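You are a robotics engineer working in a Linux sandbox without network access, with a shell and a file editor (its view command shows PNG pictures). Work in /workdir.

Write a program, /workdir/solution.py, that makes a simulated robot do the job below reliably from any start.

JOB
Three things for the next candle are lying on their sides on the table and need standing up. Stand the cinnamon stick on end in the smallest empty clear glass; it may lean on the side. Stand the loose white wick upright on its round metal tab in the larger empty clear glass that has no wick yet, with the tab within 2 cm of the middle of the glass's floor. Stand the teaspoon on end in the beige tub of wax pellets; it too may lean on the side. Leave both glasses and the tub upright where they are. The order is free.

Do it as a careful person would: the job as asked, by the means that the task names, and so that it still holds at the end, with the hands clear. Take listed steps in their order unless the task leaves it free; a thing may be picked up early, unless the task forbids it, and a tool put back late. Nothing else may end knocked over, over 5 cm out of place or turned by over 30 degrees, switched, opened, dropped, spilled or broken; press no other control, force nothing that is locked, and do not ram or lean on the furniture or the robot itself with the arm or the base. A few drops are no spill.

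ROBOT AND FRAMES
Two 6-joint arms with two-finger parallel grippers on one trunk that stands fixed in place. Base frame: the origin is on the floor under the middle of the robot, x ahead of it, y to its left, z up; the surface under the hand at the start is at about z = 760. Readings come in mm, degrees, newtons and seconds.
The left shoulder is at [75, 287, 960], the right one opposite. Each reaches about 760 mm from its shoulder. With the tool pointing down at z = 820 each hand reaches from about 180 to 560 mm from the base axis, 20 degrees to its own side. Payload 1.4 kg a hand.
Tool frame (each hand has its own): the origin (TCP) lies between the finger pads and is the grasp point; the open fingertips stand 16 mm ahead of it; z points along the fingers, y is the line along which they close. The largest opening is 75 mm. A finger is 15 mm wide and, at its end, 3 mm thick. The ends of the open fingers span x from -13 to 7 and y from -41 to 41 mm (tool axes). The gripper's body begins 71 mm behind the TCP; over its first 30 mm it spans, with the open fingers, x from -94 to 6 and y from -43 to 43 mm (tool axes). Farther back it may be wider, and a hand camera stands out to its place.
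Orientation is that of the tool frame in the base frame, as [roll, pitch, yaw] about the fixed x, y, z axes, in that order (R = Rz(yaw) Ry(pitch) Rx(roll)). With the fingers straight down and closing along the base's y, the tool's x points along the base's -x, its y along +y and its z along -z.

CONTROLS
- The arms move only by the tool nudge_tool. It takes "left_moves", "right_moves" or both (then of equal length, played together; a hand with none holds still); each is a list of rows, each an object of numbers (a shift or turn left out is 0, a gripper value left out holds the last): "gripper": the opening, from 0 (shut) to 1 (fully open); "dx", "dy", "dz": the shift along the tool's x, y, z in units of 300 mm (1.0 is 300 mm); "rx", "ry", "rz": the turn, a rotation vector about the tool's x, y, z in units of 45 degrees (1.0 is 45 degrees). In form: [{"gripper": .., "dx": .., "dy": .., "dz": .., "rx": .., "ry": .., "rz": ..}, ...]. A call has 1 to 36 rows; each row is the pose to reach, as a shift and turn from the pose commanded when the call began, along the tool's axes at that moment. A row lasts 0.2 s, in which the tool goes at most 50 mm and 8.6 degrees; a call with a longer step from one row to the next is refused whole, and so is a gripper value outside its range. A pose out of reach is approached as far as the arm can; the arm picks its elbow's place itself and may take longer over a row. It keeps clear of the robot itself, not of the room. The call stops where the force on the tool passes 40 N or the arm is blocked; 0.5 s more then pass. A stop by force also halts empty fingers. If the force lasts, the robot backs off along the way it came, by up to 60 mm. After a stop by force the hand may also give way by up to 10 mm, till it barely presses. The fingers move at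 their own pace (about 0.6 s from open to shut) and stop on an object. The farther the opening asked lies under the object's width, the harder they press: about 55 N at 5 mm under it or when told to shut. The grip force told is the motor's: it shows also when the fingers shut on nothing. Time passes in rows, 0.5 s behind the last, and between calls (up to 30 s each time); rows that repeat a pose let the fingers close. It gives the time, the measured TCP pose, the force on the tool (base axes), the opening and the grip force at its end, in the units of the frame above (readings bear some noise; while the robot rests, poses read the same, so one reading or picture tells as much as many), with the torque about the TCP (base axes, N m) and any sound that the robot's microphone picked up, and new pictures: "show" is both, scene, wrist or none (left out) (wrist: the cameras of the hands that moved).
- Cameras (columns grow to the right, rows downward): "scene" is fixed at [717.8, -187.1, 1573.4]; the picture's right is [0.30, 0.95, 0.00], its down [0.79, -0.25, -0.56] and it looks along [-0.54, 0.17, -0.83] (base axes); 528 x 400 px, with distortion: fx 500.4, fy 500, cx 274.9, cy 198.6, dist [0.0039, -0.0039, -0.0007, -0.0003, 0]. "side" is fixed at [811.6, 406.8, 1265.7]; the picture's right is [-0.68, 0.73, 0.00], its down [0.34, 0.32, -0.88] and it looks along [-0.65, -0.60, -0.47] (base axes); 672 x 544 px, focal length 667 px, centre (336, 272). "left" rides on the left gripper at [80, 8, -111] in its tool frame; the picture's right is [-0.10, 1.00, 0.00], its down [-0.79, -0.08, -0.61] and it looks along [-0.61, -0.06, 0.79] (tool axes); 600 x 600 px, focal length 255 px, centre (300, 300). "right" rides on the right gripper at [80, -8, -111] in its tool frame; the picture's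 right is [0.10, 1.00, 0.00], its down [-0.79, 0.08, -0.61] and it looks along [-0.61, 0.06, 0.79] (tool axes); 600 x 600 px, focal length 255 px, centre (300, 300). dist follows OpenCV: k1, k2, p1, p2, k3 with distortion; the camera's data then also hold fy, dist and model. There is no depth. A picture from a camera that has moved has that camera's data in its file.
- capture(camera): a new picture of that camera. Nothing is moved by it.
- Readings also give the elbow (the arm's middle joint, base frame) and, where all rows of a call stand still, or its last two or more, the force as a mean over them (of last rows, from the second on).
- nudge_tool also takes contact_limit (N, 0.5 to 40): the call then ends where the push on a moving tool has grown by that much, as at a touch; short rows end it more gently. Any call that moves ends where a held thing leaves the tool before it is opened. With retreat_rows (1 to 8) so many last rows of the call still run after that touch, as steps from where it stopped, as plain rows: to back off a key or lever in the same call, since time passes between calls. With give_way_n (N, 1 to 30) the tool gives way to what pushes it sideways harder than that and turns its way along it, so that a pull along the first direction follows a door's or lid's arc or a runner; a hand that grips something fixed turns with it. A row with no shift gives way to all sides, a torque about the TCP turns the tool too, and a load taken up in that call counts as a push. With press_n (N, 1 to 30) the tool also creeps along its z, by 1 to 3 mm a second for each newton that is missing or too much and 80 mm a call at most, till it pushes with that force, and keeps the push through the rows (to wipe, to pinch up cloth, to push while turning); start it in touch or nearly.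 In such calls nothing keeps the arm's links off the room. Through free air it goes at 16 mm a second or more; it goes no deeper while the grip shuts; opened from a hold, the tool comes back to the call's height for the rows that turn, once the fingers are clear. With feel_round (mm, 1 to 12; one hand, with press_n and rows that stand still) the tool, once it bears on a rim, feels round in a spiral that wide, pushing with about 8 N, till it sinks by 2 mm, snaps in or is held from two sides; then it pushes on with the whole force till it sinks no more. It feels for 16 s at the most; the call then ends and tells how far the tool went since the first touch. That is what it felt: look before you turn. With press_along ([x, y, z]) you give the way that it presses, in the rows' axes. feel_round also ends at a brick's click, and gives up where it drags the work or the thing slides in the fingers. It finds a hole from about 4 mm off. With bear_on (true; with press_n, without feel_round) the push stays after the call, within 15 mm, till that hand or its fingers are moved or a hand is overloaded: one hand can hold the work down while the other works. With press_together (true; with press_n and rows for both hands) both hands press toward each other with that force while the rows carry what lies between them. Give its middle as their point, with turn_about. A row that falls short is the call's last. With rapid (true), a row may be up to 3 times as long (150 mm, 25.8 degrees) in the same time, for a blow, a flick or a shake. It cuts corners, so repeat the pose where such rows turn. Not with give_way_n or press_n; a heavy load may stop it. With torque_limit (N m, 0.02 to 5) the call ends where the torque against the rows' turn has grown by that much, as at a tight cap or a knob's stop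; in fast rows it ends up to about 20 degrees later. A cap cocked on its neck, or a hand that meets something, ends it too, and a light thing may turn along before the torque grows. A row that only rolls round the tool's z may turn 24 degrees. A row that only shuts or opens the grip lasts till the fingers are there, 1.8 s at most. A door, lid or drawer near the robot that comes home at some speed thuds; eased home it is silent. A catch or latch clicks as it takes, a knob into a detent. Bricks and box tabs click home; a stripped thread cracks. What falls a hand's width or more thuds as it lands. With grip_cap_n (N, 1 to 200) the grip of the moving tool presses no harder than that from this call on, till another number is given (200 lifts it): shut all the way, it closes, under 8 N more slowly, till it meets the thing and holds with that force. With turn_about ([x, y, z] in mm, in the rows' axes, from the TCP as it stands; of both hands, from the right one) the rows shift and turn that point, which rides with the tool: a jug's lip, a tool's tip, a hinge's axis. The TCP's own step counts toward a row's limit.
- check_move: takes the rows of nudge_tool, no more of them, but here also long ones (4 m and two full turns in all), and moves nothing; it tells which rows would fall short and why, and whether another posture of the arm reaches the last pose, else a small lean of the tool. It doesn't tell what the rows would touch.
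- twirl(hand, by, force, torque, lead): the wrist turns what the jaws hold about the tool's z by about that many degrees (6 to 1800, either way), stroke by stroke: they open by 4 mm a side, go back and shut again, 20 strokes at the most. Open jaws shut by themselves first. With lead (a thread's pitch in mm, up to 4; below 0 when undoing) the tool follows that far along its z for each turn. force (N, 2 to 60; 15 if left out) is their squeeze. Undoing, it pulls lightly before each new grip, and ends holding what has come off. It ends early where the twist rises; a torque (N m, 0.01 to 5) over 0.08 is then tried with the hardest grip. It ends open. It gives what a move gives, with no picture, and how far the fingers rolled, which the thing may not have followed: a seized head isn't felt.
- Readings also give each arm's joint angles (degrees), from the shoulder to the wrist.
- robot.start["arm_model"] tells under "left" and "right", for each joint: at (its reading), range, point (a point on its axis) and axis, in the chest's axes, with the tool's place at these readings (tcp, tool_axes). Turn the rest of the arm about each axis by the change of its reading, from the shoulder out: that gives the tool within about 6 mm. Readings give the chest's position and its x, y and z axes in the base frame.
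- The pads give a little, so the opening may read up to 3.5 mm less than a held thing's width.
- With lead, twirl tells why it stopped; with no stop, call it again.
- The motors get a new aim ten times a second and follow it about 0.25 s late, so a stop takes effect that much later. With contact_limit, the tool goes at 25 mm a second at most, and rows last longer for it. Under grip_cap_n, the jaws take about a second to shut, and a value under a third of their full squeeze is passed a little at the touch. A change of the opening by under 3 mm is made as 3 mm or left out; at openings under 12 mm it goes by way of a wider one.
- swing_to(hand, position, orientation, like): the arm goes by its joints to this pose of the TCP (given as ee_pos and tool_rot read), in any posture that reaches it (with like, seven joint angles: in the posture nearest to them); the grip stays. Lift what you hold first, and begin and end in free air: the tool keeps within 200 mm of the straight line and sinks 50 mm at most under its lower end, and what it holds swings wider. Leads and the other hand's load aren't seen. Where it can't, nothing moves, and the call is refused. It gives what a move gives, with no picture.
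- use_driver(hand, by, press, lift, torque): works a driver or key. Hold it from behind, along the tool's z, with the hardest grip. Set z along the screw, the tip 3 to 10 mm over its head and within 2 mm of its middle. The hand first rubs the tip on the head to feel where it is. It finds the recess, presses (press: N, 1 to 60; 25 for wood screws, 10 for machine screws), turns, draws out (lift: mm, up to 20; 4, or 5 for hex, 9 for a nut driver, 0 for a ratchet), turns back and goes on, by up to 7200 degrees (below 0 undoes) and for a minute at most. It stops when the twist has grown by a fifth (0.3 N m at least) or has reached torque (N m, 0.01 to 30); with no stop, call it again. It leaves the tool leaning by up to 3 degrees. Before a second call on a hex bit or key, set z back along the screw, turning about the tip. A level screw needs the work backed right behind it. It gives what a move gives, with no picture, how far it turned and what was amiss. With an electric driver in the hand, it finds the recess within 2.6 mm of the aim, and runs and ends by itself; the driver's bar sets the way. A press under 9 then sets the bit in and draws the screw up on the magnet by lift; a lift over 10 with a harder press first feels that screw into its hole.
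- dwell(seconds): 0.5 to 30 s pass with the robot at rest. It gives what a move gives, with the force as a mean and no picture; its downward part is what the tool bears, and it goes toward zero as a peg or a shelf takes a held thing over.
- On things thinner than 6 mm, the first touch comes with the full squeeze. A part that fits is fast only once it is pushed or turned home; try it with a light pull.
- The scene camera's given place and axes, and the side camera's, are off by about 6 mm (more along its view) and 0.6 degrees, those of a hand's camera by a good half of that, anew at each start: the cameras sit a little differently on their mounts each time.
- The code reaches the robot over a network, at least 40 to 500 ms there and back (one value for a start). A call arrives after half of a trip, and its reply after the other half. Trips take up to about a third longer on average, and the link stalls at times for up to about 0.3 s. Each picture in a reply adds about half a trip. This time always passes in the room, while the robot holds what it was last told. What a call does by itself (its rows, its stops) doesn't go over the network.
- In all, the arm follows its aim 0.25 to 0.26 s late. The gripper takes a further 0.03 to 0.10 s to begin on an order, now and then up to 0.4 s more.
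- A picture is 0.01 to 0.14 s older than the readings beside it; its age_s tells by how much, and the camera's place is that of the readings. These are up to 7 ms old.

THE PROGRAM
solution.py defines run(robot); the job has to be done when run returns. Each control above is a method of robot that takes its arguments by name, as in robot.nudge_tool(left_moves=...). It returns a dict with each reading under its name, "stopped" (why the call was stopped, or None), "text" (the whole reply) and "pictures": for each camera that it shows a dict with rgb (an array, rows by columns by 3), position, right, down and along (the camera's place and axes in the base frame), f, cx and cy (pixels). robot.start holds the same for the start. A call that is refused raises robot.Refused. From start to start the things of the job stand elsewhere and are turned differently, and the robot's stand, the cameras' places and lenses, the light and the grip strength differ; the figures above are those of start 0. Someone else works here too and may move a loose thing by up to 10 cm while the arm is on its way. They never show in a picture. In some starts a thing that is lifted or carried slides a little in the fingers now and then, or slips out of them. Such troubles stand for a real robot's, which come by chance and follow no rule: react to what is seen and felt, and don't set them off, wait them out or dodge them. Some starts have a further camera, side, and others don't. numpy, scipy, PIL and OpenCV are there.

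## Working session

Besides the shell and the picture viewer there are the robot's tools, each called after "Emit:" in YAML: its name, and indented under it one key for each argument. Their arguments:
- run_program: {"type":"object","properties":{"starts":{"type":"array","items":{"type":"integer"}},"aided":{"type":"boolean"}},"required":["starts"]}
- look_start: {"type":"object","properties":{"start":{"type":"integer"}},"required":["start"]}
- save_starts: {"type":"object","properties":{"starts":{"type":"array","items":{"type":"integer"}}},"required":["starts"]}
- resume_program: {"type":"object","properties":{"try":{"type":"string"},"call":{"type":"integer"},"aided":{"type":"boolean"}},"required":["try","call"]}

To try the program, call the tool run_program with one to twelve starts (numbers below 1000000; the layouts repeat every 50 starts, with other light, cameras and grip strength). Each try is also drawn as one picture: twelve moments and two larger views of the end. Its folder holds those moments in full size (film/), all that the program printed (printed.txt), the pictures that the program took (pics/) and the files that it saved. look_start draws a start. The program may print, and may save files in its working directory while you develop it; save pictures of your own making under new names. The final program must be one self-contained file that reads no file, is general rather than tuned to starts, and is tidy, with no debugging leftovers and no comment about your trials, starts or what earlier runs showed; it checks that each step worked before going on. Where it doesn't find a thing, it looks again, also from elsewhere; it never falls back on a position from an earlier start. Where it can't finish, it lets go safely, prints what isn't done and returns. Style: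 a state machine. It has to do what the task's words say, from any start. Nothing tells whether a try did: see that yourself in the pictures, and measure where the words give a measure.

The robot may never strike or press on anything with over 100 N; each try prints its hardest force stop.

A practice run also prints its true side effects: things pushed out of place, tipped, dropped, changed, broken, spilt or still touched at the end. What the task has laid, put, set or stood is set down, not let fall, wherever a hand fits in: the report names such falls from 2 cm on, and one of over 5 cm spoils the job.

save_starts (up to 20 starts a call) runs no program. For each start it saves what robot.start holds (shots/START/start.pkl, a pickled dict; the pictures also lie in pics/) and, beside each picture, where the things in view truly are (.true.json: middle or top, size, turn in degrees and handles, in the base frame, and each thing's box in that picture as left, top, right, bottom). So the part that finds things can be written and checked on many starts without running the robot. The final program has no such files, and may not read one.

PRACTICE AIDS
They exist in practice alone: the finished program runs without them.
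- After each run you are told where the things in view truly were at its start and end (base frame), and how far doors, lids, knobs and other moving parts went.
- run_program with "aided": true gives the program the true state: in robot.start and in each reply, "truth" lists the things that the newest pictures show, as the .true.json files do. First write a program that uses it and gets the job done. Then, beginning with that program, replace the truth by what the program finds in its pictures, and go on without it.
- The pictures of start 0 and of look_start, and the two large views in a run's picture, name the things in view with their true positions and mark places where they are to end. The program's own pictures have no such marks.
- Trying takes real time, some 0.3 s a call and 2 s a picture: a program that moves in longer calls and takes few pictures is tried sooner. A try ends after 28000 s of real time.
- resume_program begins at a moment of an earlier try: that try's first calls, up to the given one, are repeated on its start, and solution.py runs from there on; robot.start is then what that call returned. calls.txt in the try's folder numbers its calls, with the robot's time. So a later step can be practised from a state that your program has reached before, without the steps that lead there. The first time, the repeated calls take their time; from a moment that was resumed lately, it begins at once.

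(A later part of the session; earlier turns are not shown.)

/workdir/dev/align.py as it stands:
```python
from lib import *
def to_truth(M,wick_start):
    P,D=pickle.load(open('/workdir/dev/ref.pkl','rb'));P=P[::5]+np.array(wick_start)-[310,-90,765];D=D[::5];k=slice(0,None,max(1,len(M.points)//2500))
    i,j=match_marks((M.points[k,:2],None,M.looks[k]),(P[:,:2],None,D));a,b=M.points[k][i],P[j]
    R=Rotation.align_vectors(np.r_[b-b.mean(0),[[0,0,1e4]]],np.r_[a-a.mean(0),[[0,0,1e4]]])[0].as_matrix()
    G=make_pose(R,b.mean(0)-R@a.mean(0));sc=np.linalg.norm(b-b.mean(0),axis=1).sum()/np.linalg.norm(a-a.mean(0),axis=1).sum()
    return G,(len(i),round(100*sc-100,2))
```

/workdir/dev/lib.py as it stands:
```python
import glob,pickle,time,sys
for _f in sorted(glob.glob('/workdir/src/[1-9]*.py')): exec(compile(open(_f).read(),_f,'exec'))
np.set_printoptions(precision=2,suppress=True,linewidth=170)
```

View /tmp/m.png

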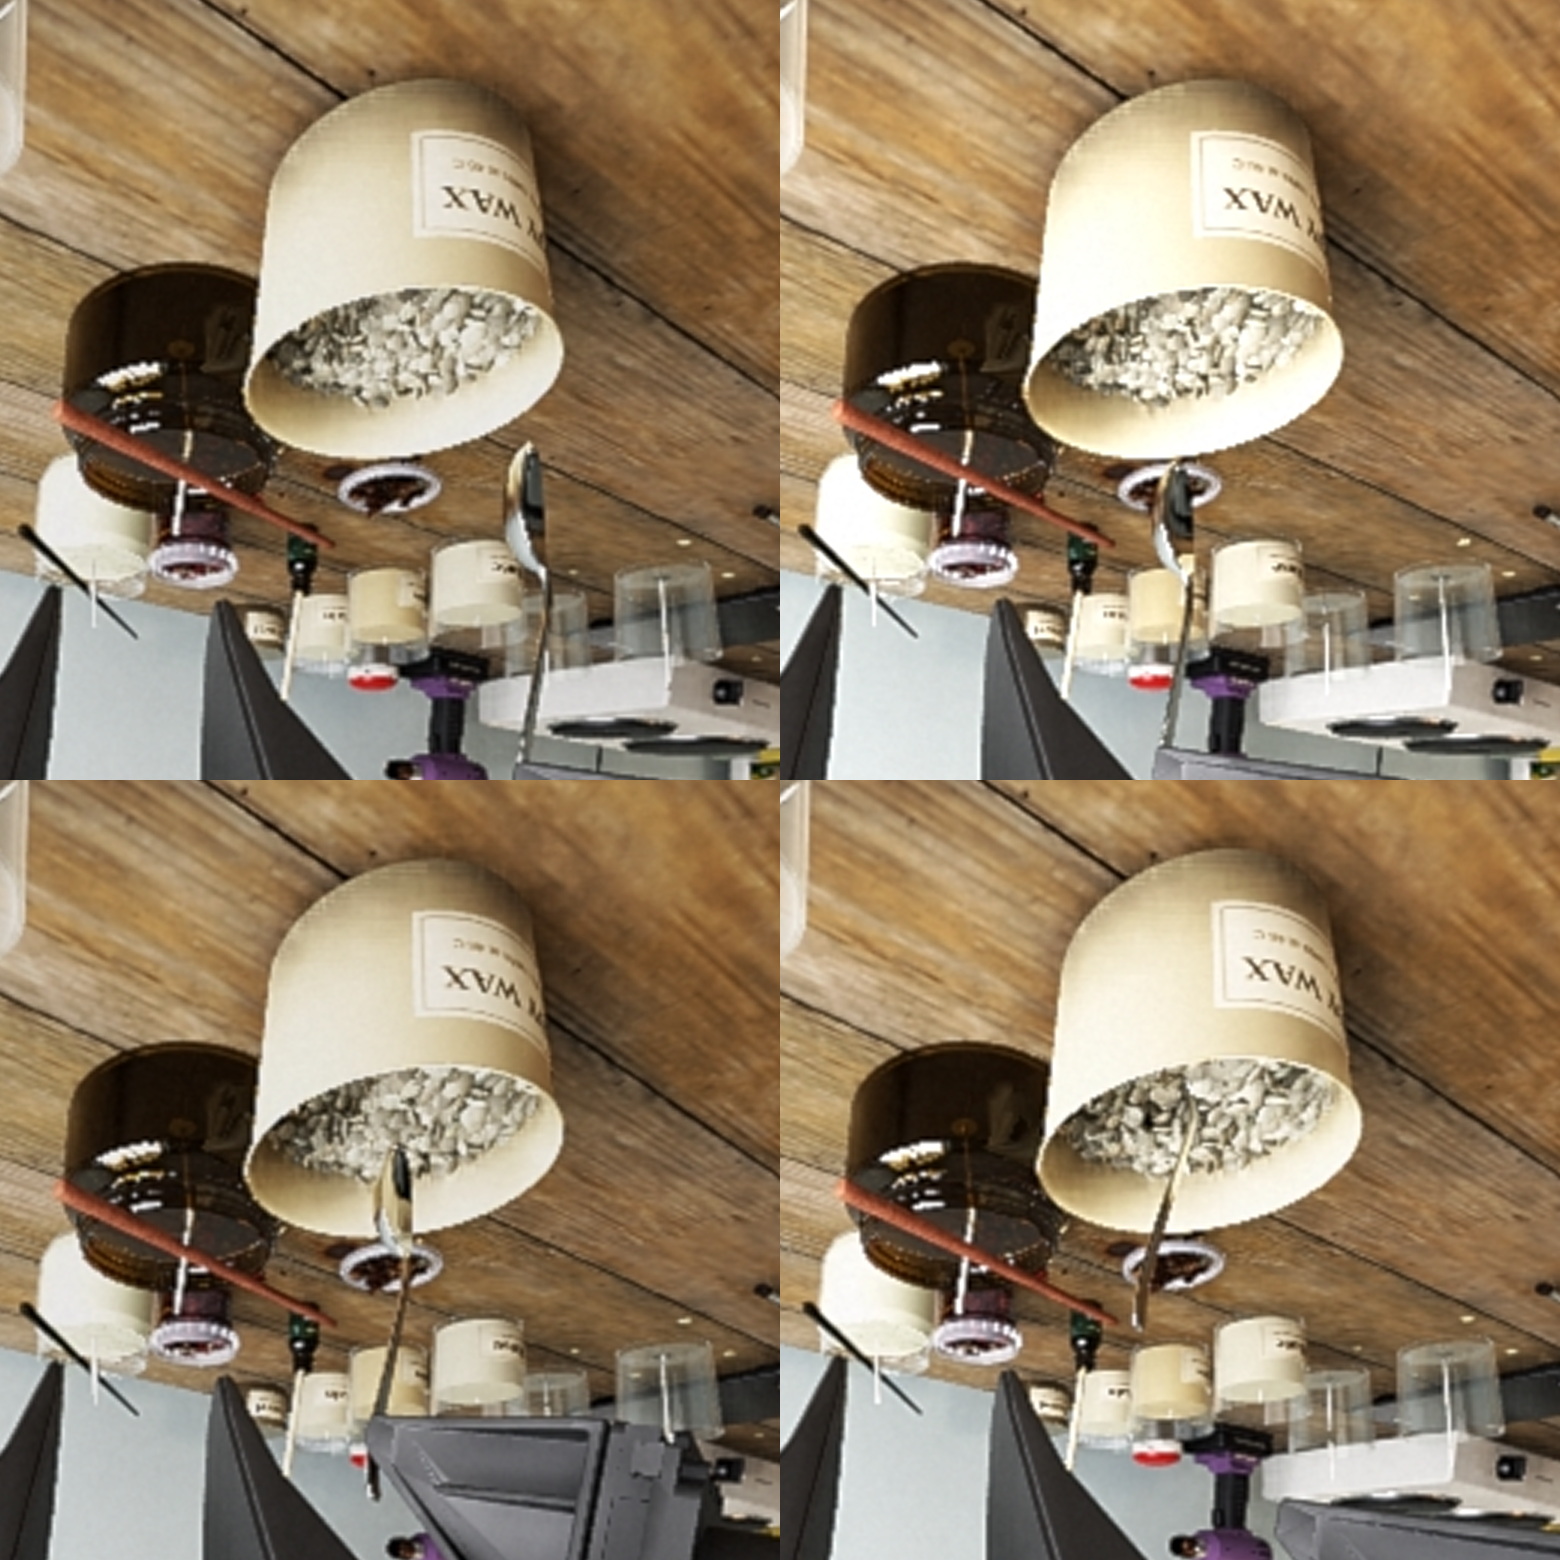

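```bash
cd /workdir && ls && wc -l src/*.py && cat dev/stub.py && cat dev/h.py
```

```text
data
dev
mont.py
pics
runs
shots
solution.py
src
start0
summ.py
  102 src/10_geometry.py
  103 src/20_arm.py
  143 src/30_view.py
  113 src/40_calib.py
  312 src/45_things.py
   81 src/50_motion.py
   61 src/55_clutter.py
   75 src/60_room.py
  189 src/70_plan.py
  317 src/80_job.py
 1496 total
import sys
sys.path.insert(0,"/workdir/dev")
from h import run
"""logging harness around the real Job"""
import sys;sys.path.insert(0,'/workdir/dev')
import lib
from lib import *
from align import to_truth
import traceback
NAMES={'wick':'tabbed wick','cinnamon stick':'cinnamon stick','teaspoon':'teaspoon','tub':'wax pellet tub','small glass':'votive glass','larger glass':'spare jar'}
LOG=open('log.txt','w');S=dict(GI=np.eye(4),truth={},state='',clock=0,views=[],npic=0,job=None,lastsurvey=None)
def log(*a): print(*a,file=LOG,flush=True)
def f(v): return '['+' '.join(f'{x:.1f}' for x in np.ravel(v))+']'
class Spy:
    def __init__(s,r): s.r=r;s.start=r.start;s.Refused=r.Refused;s.note(r.start);s.n=0
    def note(s,rep):
        S['clock']=rep.get('clock',S['clock']);t=rep.get('truth')
        if t:
            for x in (t['things'] if isinstance(t,dict) else t):
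                if 'centre' in x and x['name'] in NAMES.values():
                    old=S['truth'].get(x['name']);x['t']=S['clock'];S['truth'][x['name']]=x
                    held=S['job'] and S['job'].plan and NAMES[S['job'].plan.rod.name]==x['name'] and (S['job'].plan.hold is not None or S['state'] in('release','inspect'))
                    if old and not held and np.linalg.norm(np.subtract(old['centre'],x['centre']))>3: log('   !!MOVED',x['name'],old['centre'],'->',x['centre'],old['yaw'],x['yaw'],'between',old['t'],x['t'])
        for l in rep.get('text','').split('\n'):
            if 'sound' in l or 'heard' in l or 'short' in l: log('   text:',l[:160])
        return rep
    def nudge_tool(s,**k): s.n+=1;return s.note(s.r.nudge_tool(**k))
    def capture(s,**k): s.n+=1;S['npic']+=1;return s.note(s.r.capture(**k))
def cmp(thing,pose):
    t=S['truth'].get(NAMES[thing.name])
    if not t or t['t']<S['clock']-25: return ''
    c=transform(S['GI'],t['centre']);e=pose[:3,3]-c
    if isinstance(thing,Vessel): return 'err'+f(e[:2])
    yaw=np.degrees(np.arctan2(pose[1,0],pose[0,0]));tilt=angle_between(pose[:3,0],-UP)
    return f"err{f(e)} tilt {tilt:.1f} yaw {yaw:.0f} | true {t['tilt']} {t['yaw']} {t['foot_top_z']}"
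_acc=Thing.accept
def accept(self,l,pose):
    ok=_acc(self,l,pose);log(f"   {self.name[:8]} {l:.2f}{'' if ok else ' REJ'} {f(pose[:3,3])}",cmp(self,pose));return ok
Thing.accept=accept
_look=Rig.look
def look(self,arm):
    v=_look(self,arm);p=S['job'].plan
    S['views'].append(dict(k=S['npic'],arm=arm.name,joints=v.joints,width=v.width,view=v if self.map is None else None,pose=v.pose,focal=v.focal,middle=v.middle,state=S['state'],rod=p and p.rod.name,hold=p and p.hold,carrier=p and p.arm.name,tool=p and p.arm.true_pose(),truth={n:dict(t) for n,t in S['truth'].items() if t['t']==S['clock']},known={t.name:t.pose for t in S['job'].room.things}))
    if S['state']!='survey': log(f"   pic{S['npic']} {arm.name} n={getattr(v,'agreeing',0)} corr{f(arm.correction)} w={arm.width}")
    return v
Rig.look=look
_tm=TableMap.__init__
def tm(self,views,arms):
    mem('before map');_tm(self,views,arms);mem('after map')
    if S.get('wick0'): G,q=to_truth(self,S['wick0']);S['GI']=np.linalg.inv(G)
TableMap.__init__=tm
_cl=Clutter.__init__
def cl(self,*a): mem('before clutter');_cl(self,*a);mem('after clutter')
Clutter.__init__=cl
mem('import')
_td=Rig.touch_down
def td(self,arm,pose,overshoot,early=4.0):
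    S['zs']=[arm.true_pose()[2,3]];h=_td(self,arm,pose,overshoot,early);log(f'   touch {h:.1f}',f(np.array(S['zs'])-pose[2,3]),'miss',f(step_between(pose,arm.true_pose())[:2]));return h
Rig.touch_down=td
_send=Rig.send
def send(self,arm,rows,**k):
    try: _send(self,arm,rows,**k)
    finally:
        p=S['job'].plan;S.setdefault('zs',[]).append(arm.true_pose()[2,3])
        if p and p.hold is not None:
            t=S['truth'].get(NAMES[p.rod.name])
            if t and t['t']==S['clock']:
                c=transform(np.linalg.inv(p.arm.true_pose()),transform(S['GI'],t['centre']))
                if S.get('inhand') is None or np.linalg.norm(c-S['inhand'])>6 and np.linalg.norm(S['inhand'])<80:
                    log('   in hand' if S.get('inhand') is None else '   !!SLID',f(c),'hold',f(p.hold[:3,3]),'w',p.arm.width,'t',S['clock'],'z',t['centre'][2],'tilt',t['tilt']);S['inhand']=c
        else: S['inhand']=None
Rig.send=send
_fh=Rod.find_in_hand
def fh(self,views,tool,hold):
    l,pose=_fh(self,views,tool,hold);log(f"   hand {l:.2f} step",f(step_between(hold,np.linalg.inv(tool)@pose)[[0,2,4]]),cmp(self,pose));return l,pose
Rod.find_in_hand=fh
_fi=Rod.find_in
def fi(self,vessel,views):
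    l,pose=_fi(self,vessel,views);log(f"   inside {l:.2f} n{len(views)}",cmp(self,pose));return l,pose
Rod.find_in=fi
import os
START=int(os.getcwd().split('start')[-1]) if 'start' in os.getcwd() else -1
INJECT=list(eval(open('/workdir/dev/inject.txt').read()).get(START,[]))
def wrap(name):
    g=getattr(Job,name)
    def w(self):
        S['state']=name;p=self.plan
        log(f"{S['clock']:.0f}s c{self.rig.robot.n} r{(time.time()-T0)/60:.0f}m {name}",(f"{p.rod.name} {p.arm.name} lean {np.degrees(np.arcsin(p.grip[0,2])):.0f} bearing {p.bearing}"+(' lay '+f(p.lay_at[:2,3]) if p.lay_at is not None else '') if name=='approach' else ''))
        if self.rig.robot.n>MOST_CALLS: raise RuntimeError('watchdog')
        try:
            if INJECT and p and INJECT[0][:2]==(p.rod.name,name) and p.hold is not None:
                tilt=INJECT.pop(0)[2];log('   INJECTED DROP',tilt);T=p.arm.true_pose()
                if tilt: self.rig.line(p.arm,shifted(T@make_pose(turn(1,tilt[0]),[0,0,0]),np.array(tilt[1:])))
                self.rig.grip(p.arm,p.opening(),rows=5);raise Slip('injected')
            return g(self)
        except Mishap as e: log('   MISHAP',e);raise
    setattr(Job,name,w)
for n in 'survey choose approach level grasp lay carry align lower release inspect put_back let_go recover finish'.split(): wrap(n)
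def run(robot):
    spy=Spy(robot);w=S['truth'].get('tabbed wick');S['wick0']=w and w['centre'];S['job']=job=Job(spy)
    try: job.run()
    except Exception: log(traceback.format_exc());print(traceback.format_exc()[-600:])
    for r in S['views']:
        v=r.pop('view')
        if v: r['pose']=v.pose
    pickle.dump(dict(views=S['views'],GI=S['GI'],arms=job.rig.arms,start=robot.start),open('dev.pkl','wb'))
    import resource;log('cpu',round(time.process_time()),'MB',resource.getrusage(0).ru_maxrss//1024)
lib.MOST_MISHAPS=4;lib.MOST_SURVEYS=5;MOST_CALLS=620;T0=time.time()
```

```bash
cd /workdir && cat src/10_geometry.py src/20_arm.py src/30_view.py src/40_calib.py
```

```text
from dataclasses import dataclass
from functools import partial
from itertools import product

import cv2
import numpy as np
from scipy import ndimage, sparse
from scipy.optimize import least_squares
from scipy.spatial import cKDTree
from scipy.spatial.transform import Rotation

# Lengths are in mm and angles in degrees; poses are 4 x 4 matrices in the base frame.
TABLE_Z = 760.0
UP = np.array([0.0, 0.0, 1.0])


class Mishap(Exception):
    """A step did not work."""


class Slip(Mishap):
    """The held thing has left the fingers."""


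# ---------------------------------------------------------------- geometry

def unit(v):
    return v / np.linalg.norm(v, axis=-1, keepdims=True)


def heading(degrees):
    """The level unit vector that points this far round from the base's x."""
    angle = np.radians(degrees)
    return np.stack([np.cos(angle), np.sin(angle), np.zeros_like(angle)], axis=-1)


def angle_between(a, b):
    return float(np.degrees(np.arccos(np.clip(unit(a) @ unit(b), -1, 1))))


def turn(axis, degrees):
    """The rotation about the x (0), y (1) or z (2) axis."""
    c, s = np.cos(np.radians(degrees)), np.sin(np.radians(degrees))
    i, j = (axis + 1) % 3, (axis + 2) % 3
    rotation = np.zeros(np.shape(degrees) + (3, 3))
    rotation[..., axis, axis] = 1
    rotation[..., i, i], rotation[..., i, j], rotation[..., j, i], rotation[..., j, j] = c, -s, s, c
    return rotation


def from_rotvec(vector):
    return Rotation.from_rotvec(np.reshape(vector, (-1, 3)), degrees=True).as_matrix().reshape(np.shape(vector) + (3,))


def to_rotvec(rotation):
    return Rotation.from_matrix(rotation.reshape(-1, 3, 3)).as_rotvec(degrees=True).reshape(rotation.shape[:-1])


def make_pose(rotation, position):
    pose = np.zeros(np.broadcast_shapes(np.shape(rotation)[:-2], np.shape(position)[:-1]) + (4, 4))
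    pose[..., :3, :3], pose[..., :3, 3], pose[..., 3, 3] = rotation, position, 1
    return pose


def transform(pose, points):
    """Points given in a pose's frame, in the outer frame; for many poses, a set of points for each."""
    origin = pose[..., None, :3, 3] if np.ndim(points) > 1 else pose[..., :3, 3]
    return np.asarray(points, float) @ np.swapaxes(pose[..., :3, :3], -1, -2) + origin


def shifted(pose, shift):
    return make_pose(pose[..., :3, :3], pose[..., :3, 3] + shift)


def displaced(pose, step):
    """The pose after a step: a shift and a rotation vector, both in base axes."""
    return make_pose(from_rotvec(step[..., 3:]) @ pose[..., :3, :3], pose[..., :3, 3] + step[..., :3])


def displaced_within(frame, pose, step):
    """The pose after a step that is given in a frame's axes and turns about its origin."""
    return frame @ displaced(np.eye(4), step) @ np.linalg.inv(frame) @ pose


def turned_round(pose):
    return make_pose(turn(2, 180.0) @ pose[:3, :3], pose[:3, 3])


def step_between(start, end):
    rotation = end[..., :3, :3] @ np.swapaxes(start[..., :3, :3], -1, -2)
    return np.concatenate([end[..., :3, 3] - start[..., :3, 3], to_rotvec(rotation)], axis=-1)


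def differs(first, second, distance, angle):
    step = step_between(first, second)
    return np.linalg.norm(step[:3]) > distance or np.linalg.norm(step[3:]) > angle


def cylinder_gaps(points, middle, radius, top, hollow=0.0):
    """The distance from each point to an upright cylinder whose top sinks inward by the slope hollow."""
    aside = np.linalg.norm(points[..., :2] - middle, axis=-1) - radius
    return np.hypot(np.maximum(aside, 0), np.maximum(points[..., 2] - top - hollow * np.minimum(aside, 0), 0))

# ---------------------------------------------------------------- the arms

# Joint angles count from the posture with the upper arm upright and all the rest pointing ahead.
JOINT_AXES = (2, 1, 1, 1, 2, 0)
LINKS = np.array([[20, 0, 0], [0, 0, 264], [245, 0, 60], [74, 0, 0], [0, 0, 0], [166.3, 0, -44]])
LINK_WEIGHTS = np.array([0.0, 13.0, 10.0, 4.5, 4.0, 7.0])
TOOL_AXES = np.array([[0.0, 0, 1], [0, 1, 0], [-1, 0, 0]])
JOINT_LOW = np.array([-100.0, -88, -62, -88, -88, -118])
JOINT_HIGH = np.array([100.0, 118, 85, 88, 88, 118])
# How far an arm may be off its readings: joint zeros, sag per N m, its mounting, its camera's mounting.
ERROR_SPREAD = np.array([1.0, 1.0, 1.0, 3.0, 2.0, 2.0] + [0.05, 0.1, 0.3, 0.4] + [20.0] * 3 + [1.0, 1.0, 0.1] + [2.5] * 3 + [0.25] * 3)
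USUAL_SAG = np.array([0.04, 0.08, 0.35, 0.5])

# Cuts through a finger: the tool's z, the x of its back edge and its thickness; its front edge is at x = 6.
FINGER_CUTS = ((16, -5, 3), (8, -13, 4), (0, -21, 6), (-15, -36, 11), (-30, -52, 18), (-43, -72, 25), (-56, -92, 30),
               (-70, -94, 32))
PINCH_POINT = np.array([-3.0, 0.0, 13.0])


def finger_corners(opening):
    """Points in the tool frame that outline the finger on the side of +y."""
    return np.array([(x, y, z) for z, back, thickness in FINGER_CUTS for x in np.linspace(back, 6, 2 - back // 25)
                     for y in (opening / 2, opening / 2 + thickness)])


class Arm:
    """One arm's kinematics, with the errors of its readings once they are known."""

    def __init__(self, name, start):
        self.name = name
        self.side = 1 if name == "left" else -1
        self.base = np.array(start["chest position"]) + [60.0, 300.0 * self.side, 0.0]
        self.errors = np.zeros(len(ERROR_SPREAD))
        self.correction = np.zeros(6)
        self.take_readings(start)
        self.mount = np.linalg.inv(self.reading) @ camera_pose(start["pictures"][name])

    def take_readings(self, reply):
        rotation = Rotation.from_euler("xyz", reply[self.name + "_tool_rot"], degrees=True).as_matrix()
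        self.reading = make_pose(rotation, reply[self.name + "_ee_pos"])
        self.joints = self.inverse(self.reading)[0]
        self.width = reply[self.name + "_width"]

    def chain(self, joints):
        """The places of the joints and the tool, the joints' axes and the tool's pose, by the nominal model."""
        joints = np.asarray(joints, float)
        rotation, places, axes = np.eye(3), [self.base + 0 * joints[..., :3]], []
        for k, axis in enumerate(JOINT_AXES):
            rotation = rotation @ turn(axis, joints[..., k])
            axes.append(rotation[..., axis])
            places.append(places[-1] + rotation @ LINKS[k])
        return np.stack(places, axis=-2), np.stack(axes, axis=-2), make_pose(rotation @ TOOL_AXES, places[-1])

    def forward(self, joints):
        return self.chain(joints)[2]

    def inverse(self, pose):
        """The joint angles for a pose, and how many degrees they keep from their limits."""
        x, y, z = np.moveaxis(transform(pose, [LINKS[5, 2], 0, -LINKS[5, 0]]) - self.base, -1, 0)
        yaw = np.degrees(np.arctan2(y, x))
        rest = turn(2, -yaw) @ pose[..., :3, :3] @ TOOL_AXES.T
        pitch = np.degrees(np.arctan2(-rest[..., 2, 0], rest[..., 0, 0]))
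        swing = np.degrees(np.arcsin(np.clip(rest[..., 1, 0], -1, 1)))
        rest = turn(2, -swing) @ turn(1, -pitch) @ rest
        roll = np.degrees(np.arctan2(rest[..., 2, 1], rest[..., 1, 1]))
        out = np.hypot(x, y) - LINKS[0, 0] - LINKS[3, 0] * np.cos(np.radians(pitch))
        up = z + LINKS[3, 0] * np.sin(np.radians(pitch))
        upper, fore, span = LINKS[1, 2], np.linalg.norm(LINKS[2]), np.hypot(out, up)
        lift = np.degrees(np.arccos(np.clip((upper**2 + span**2 - fore**2) / (2 * upper * span), -1, 1)))
        bend = np.degrees(np.arccos(np.clip((span**2 - upper**2 - fore**2) / (2 * upper * fore), -1, 1)))
        shoulder = np.degrees(np.arctan2(out, up)) - lift
        elbow = bend - np.degrees(np.arctan2(LINKS[2, 0], LINKS[2, 2]))
        joints = np.stack([yaw, shoulder, elbow, (pitch - shoulder - elbow + 180) % 360 - 180, swing, roll], axis=-1)
        return joints, np.minimum(joints - JOINT_LOW, JOINT_HIGH - joints).min(axis=-1)

    def modelled(self, joints, errors):
        """Where the tool and its camera are at these joint readings, given these errors."""
        places, axes, _ = self.chain(joints)
        middles = (places[..., :-1, :] + places[..., 1:, :]) / 2
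        bent = joints + errors[:6]
        for j, softness in zip(range(1, 5), USUAL_SAG + errors[6:10]):
            lever = LINK_WEIGHTS[j:] @ (middles[..., j:, :] - places[..., j:j + 1, :]) / 1000
            bent[..., j] += softness * (np.cross(lever, -UP) * axes[..., j, :]).sum(axis=-1)
        tilt = from_rotvec(errors[13:16])
        tool = make_pose(tilt, self.base + errors[10:13] - tilt @ self.base) @ self.forward(bent)
        return tool, tool @ displaced(self.mount, errors[16:22])

    def true_pose(self, joints=None):
        """Where the tool truly is: the calibrated model, corrected by the newest picture."""
        return displaced(self.modelled(self.joints if joints is None else joints, self.errors)[0], self.correction)

    def true_mount(self):
        return displaced(self.mount, self.errors[16:22])

    def solve(self, pose):
        """The joint readings at which the tool is truly at this pose, and their margin from the limits."""
        reading = pose
        for _ in range(3):
            joints = self.inverse(reading)[0]
            reading = displaced(self.forward(joints), step_between(self.true_pose(joints), pose))
        return self.inverse(reading)


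# ---------------------------------------------------------------- pictures

def camera_pose(picture):
    axes = np.array([picture["right"], picture["down"], picture["along"]], float).T
    return make_pose(Rotation.from_matrix(axes).as_matrix(), picture["position"])


class Grid:
    """A raster on a level plane; its rows follow the base's x, its columns the base's y."""

    def __init__(self, x_range, y_range, cell=1.0):
        self.cell = cell
        self.origin = np.array([x_range[0], y_range[0]], float)
        self.x, self.y = np.meshgrid(np.arange(*x_range, cell), np.arange(*y_range, cell), indexing="ij")

    def points(self, z):
        return np.stack([self.x, self.y, np.full_like(self.x, z)], axis=-1)

    def place(self, index):
        return self.origin + np.asarray(index) * self.cell

    def index(self, points):
        return (points[..., :2] - self.origin) / self.cell


WORK_AREA = Grid((170.0, 780.0), (-370.0, 430.0))
BODY_ROW = 400


def blurred(image, sigma):
    return cv2.GaussianBlur(image, (0, 0), sigma)


def paleness(red, blue):
    """High for white, steel and glass, low for wood, whatever the light."""
    return (blue - red) / (blue + red + 40)


def brightness(red, blue):
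    return np.log(red + blue / 2 + 30)


GLARE = brightness(250, 215)
CHANGE = "change"


class View:
    """A picture of a hand's camera, with the camera's pose."""

    def __init__(self, picture, arm):
        self.rgb = np.ascontiguousarray(picture["rgb"])
        self.focal = picture["f"]
        self.middle = np.array([picture["cx"], picture["cy"]]) - 0.5
        self.arm, self.joints, self.width = arm, arm.joints, arm.width
        self.pose = arm.true_pose() @ arm.true_mount()
        self.cues = {}

    def project(self, points):
        local = (points - self.pose[:3, 3]) @ self.pose[:3, :3]
        return self.focal * local[..., :2] / np.maximum(local[..., 2:], 1.0) + self.middle

    def rays(self, points):
        """The directions to the points in the camera's axes, scaled to a depth of 1."""
        local = (points - self.pose[:3, 3]) @ self.pose[:3, :3]
        return local / local[..., 2:]

    def sample(self, image, points, outside=np.nan):
        """The values of an image of the picture's size at a 2-D array of points."""
        pixels = np.clip(self.project(points), -10, 2000).astype(np.float32)
        return cv2.remap(image, pixels, None, cv2.INTER_LINEAR, borderValue=outside)

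    def smooth(self):
        return blurred(self.rgb[:BODY_ROW].astype(np.float32), 0.7)

    def masked(self, image):
        """The image with NaN where the camera's own hand hides the room."""
        tool = self.pose @ np.linalg.inv(self.arm.true_mount())
        for sign in (-1, 1):
            corners = self.project(transform(tool, finger_corners(self.width) * [1, sign, 1]))
            cv2.fillConvexPoly(image, cv2.convexHull(corners.astype(np.int32)), np.nan)
        return image

    def cue(self, measure):
        """The picture as one measure of its colours."""
        if measure not in self.cues:
            self.cues[measure] = self.masked(measure(*cv2.split(self.smooth())[::2]))
        return self.cues[measure]

    def compare_with(self, earlier):
        """Adds the cue that shows a thing before any background: the change since a picture from nearly the same place."""
        now = np.log(self.smooth() + 30)
        pixels = np.dstack(np.indices(now.shape[:2], np.float32)[::-1])
        sights = np.dstack([(pixels - self.middle) / self.focal, np.ones(now.shape[:2])]) @ self.pose[:3, :3].T
        depths = 1 / np.maximum(sights[..., 2:] / (TABLE_Z - self.pose[2, 3]), 1 / 500)
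        before = earlier.sample(np.log(earlier.smooth() + 30), self.pose[:3, 3] + depths * sights)
        before = np.where(np.isfinite(before), before, now)
        now -= np.median(now - before, axis=(0, 1))
        greys = [np.clip(np.exp(image).mean(axis=2) - 30, 0, 255).astype(np.uint8) for image in (now, before)]
        marks = cv2.goodFeaturesToTrack(greys[0], 600, 0.003, 8)
        shifts = (cv2.calcOpticalFlowPyrLK(*greys, marks, None)[0] - marks)[:, 0]
        nearest = cKDTree(marks[:, 0]).query(pixels[10::20, 10::20], k=min(21, len(marks)))[1]
        drift = cv2.resize(np.clip(np.median(shifts[nearest], axis=2), -6, 6), pixels.shape[1::-1])
        before = cv2.remap(before, pixels + drift, None, cv2.INTER_CUBIC, borderMode=cv2.BORDER_REPLICATE)
        edges = cv2.morphologyEx(before, cv2.MORPH_GRADIENT, np.ones((3, 3)))
        self.cues[CHANGE] = self.masked(np.linalg.norm(np.maximum(np.abs(now - before) - 0.12 * edges, 0), axis=2))
        return self

    def nearness(self, points):
        """How much the picture counts at these points: the nearer, the more."""
        return 300.0**2 / (((points - self.pose[:3, 3])**2).sum(axis=-1) + 150.0**2)

    def table_features(self):
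        """Marks in the table's grain: their places on the table, their rays and their descriptors."""
        flat = self.sample(self.rgb.astype(np.float32), WORK_AREA.points(TABLE_Z), 0)
        grey = flat.mean(axis=2)
        detail = np.log(grey + 20)
        detail = blurred(detail, 0.7) - blurred(detail, 8)
        detail /= np.sqrt(blurred(detail**2, 12)) + 0.03
        image = np.clip(128 + 45 * detail, 0, 255).astype(np.uint8)
        wood = blurred((flat[..., 0] - flat[..., 2]) / (grey + 10), 3) > 0.08
        usable = cv2.erode((grey > 0).astype(np.uint8), np.ones((11, 11))) * wood
        sift = cv2.SIFT_create(nfeatures=2000, contrastThreshold=0.02, edgeThreshold=20)
        marks = list({mark.pt: mark for mark in sift.detect(image, usable.astype(np.uint8))}.values())
        if not marks:
            return np.zeros((0, 2)), np.zeros((0, 3)), np.zeros((0, 128), np.float32)
        for mark in marks:
            mark.angle = 0
        marks, descriptors = sift.compute(image, marks)
        places = WORK_AREA.place(np.array([mark.pt[::-1] for mark in marks]) - 0.25)
        return places, self.rays(np.insert(places, 2, TABLE_Z, axis=1)), descriptors


def on_table(poses, rays):
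    """Where rays of cameras at these poses meet the table."""
    directions = (poses[..., :3, :3] @ rays[..., None])[..., 0]
    return poses[..., :3, 3] + directions * ((TABLE_Z - poses[..., 2, 3]) / directions[..., 2])[..., None]


def ray_errors(poses, points, rays):
    local = ((points - poses[..., :3, 3])[..., None, :] @ poses[..., :3, :3])[..., 0, :]
    return local[..., :2] / local[..., 2:] - rays[..., :2]


# ---------------------------------------------------------------- calibration on the table's grain

MODEL_SCATTER = np.array([0.6, 0.6, 0.4, 0.08, 0.08, 0.15])
RAY_SCATTER = 0.003


def match_marks(first, second):
    """Index pairs of the marks that two views share."""
    (places_a, _, looks_a), (places_b, _, looks_b) = first, second
    if min(len(places_a), len(places_b)) < 15:
        return np.zeros((2, 0), int)
    distance = (looks_a**2).sum(1)[:, None] + (looks_b**2).sum(1) - 2 * looks_a @ looks_b.T
    a, b = np.arange(len(places_a)), distance.argmin(1)
    best, mutual = distance[a, b], distance.argmin(0)[b] == a
    distance[a, b] = np.inf
    good = mutual & (best < 0.75 * distance.min(1)) & (np.linalg.norm(places_a - places_b[b], axis=1) < 90)
    if good.sum() < 15:
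        return np.zeros((2, 0), int)
    _, agree = cv2.findHomography(places_a[good], places_b[b[good]], cv2.RANSAC, 1.2)
    pairs = np.array([a[good], b[good]])[:, agree.ravel() > 0]
    return pairs if pairs.shape[1] >= 15 else np.zeros((2, 0), int)


def derivatives(function, size):
    """A function's value at zero and its forward differences, along a last axis."""
    value = function(np.zeros(size))
    return value, np.stack([(function(1e-3 * e) - value) / 1e-3 for e in np.eye(size)], axis=-1)


def model_misfit(view, errors):
    """How badly an arm's errors explain a view's pose, and how far they take the tool from its reading."""
    tool, camera = view.arm.modelled(view.joints, errors)
    drift = tool[:3, 3] - view.arm.forward(view.joints)[:3, 3]
    return np.concatenate([step_between(camera, view.pose) / MODEL_SCATTER, drift / 10])


class TableMap:
    """Marks in the table's grain at known places, by which any later picture finds its true pose."""

    def __init__(self, views, arms):
        marks = [view.table_features() for view in views]
        shared = [np.zeros(len(places), bool) for places, _, _ in marks]
        ties = []
        for i in range(len(views)):
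            for j in range(i):
                a, b = match_marks(marks[i], marks[j])
                shared[i][a] = shared[j][b] = True
                for k in np.unique(np.linspace(0, len(a) - 1, min(len(a), 50)).astype(int)):
                    ties += [(i, j, marks[i][1][a[k]], marks[j][1][b[k]]), (j, i, marks[j][1][b[k]], marks[i][1][a[k]])]
        if len(ties) < 100 * len(views):
            raise Mishap("the pictures of the table do not fit together")
        self.adjust(views, arms, *(np.array(column) for column in zip(*ties)))
        self.points = np.vstack([on_table(v.pose, m[1][s]) for v, m, s in zip(views, marks, shared)])
        self.looks = np.vstack([m[2][s] for m, s in zip(marks, shared)])
        self.tree = cKDTree(self.points[:, :2])

    @staticmethod
    def adjust(views, arms, source, target, source_rays, target_rays):
        """Fits the views' poses and the arms' errors together, so that shared marks coincide."""
        count, size = 6 * len(views), len(ERROR_SPREAD)
        columns = np.hstack([6 * source[:, None] + np.arange(6), 6 * target[:, None] + np.arange(6)])
        index = np.repeat(np.arange(2 * len(source)), 12), np.repeat(columns, 2, axis=0).ravel()

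        def tie_errors(step):
            moved = [np.array([displaced(view.pose, part) for view in views]) for part in (step[:6], step[6:])]
            return ray_errors(moved[1][target], on_table(moved[0][source], source_rays), target_rays) / RAY_SCATTER

        for tolerance in (1000, 200, 30, 5, 1, 1, 1):
            errors, slopes = derivatives(tie_errors, 12)
            weights = 1 / np.sqrt(1 + (errors**2).sum(1) / tolerance)
            matrix = sparse.csr_matrix(((slopes * weights[:, None, None]).ravel(), index),
                                       shape=(errors.size, count + size * len(arms)))
            normal, gradient = (matrix.T @ matrix).toarray(), matrix.T @ (errors * weights[:, None]).ravel()
            for k, arm in enumerate(arms):
                own = count + k * size + np.arange(size)
                normal[own, own] += ERROR_SPREAD**-2
                gradient[own] += arm.errors / ERROR_SPREAD**2
                for i, view in enumerate(views):
                    if view.arm is arm:
                        misfit, slope = derivatives(lambda e: model_misfit(view, arm.errors + e), size)
                        block = np.hstack([np.eye(9, 6) / MODEL_SCATTER, slope])
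                        both = np.concatenate([6 * i + np.arange(6), own])
                        normal[np.ix_(both, both)] += block.T @ block
                        gradient[both] += block.T @ misfit
            step = -np.linalg.solve(normal, gradient)
            for view, part in zip(views, step[:count].reshape(-1, 6)):
                view.pose = displaced(view.pose, part)
            for arm, part in zip(arms, step[count:].reshape(-1, size)):
                arm.errors = arm.errors + part

    def locate(self, view):
        """Refines a new view's pose on the known marks and tells its arm what the model missed."""
        arm = view.arm
        tool, view.pose = arm.modelled(view.joints, arm.errors)
        places, rays, looks = view.table_features()
        if len(places) >= 12:
            reach, near = self.tree.query(places, k=40, distance_upper_bound=8.0)
            near = np.minimum(near, len(self.points) - 1)
            unlike = np.linalg.norm(self.looks[near] - looks[:, None], axis=2) + np.where(reach < np.inf, 0, 1e3)
            good = unlike.min(1) < 260
            points, rays = self.points[near[np.arange(len(near)), unlike.argmin(1)][good]], rays[good]
            if good.sum() >= 12:
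                def errors(step):
                    return np.concatenate([ray_errors(displaced(view.pose, step), points, rays).ravel() / RAY_SCATTER,
                                           step / (3 * MODEL_SCATTER)])
                fit = least_squares(errors, np.zeros(6), loss="soft_l1")
                fit = least_squares(errors, fit.x, loss="cauchy")
                view.agreeing = (np.linalg.norm(fit.fun[:-6].reshape(-1, 2), axis=1) < 1.5).sum()
                if view.agreeing >= max(12, 0.3 * good.sum()):
                    view.pose = displaced(view.pose, fit.x)
        arm.correction = step_between(tool, view.pose @ np.linalg.inv(arm.true_mount()))
```

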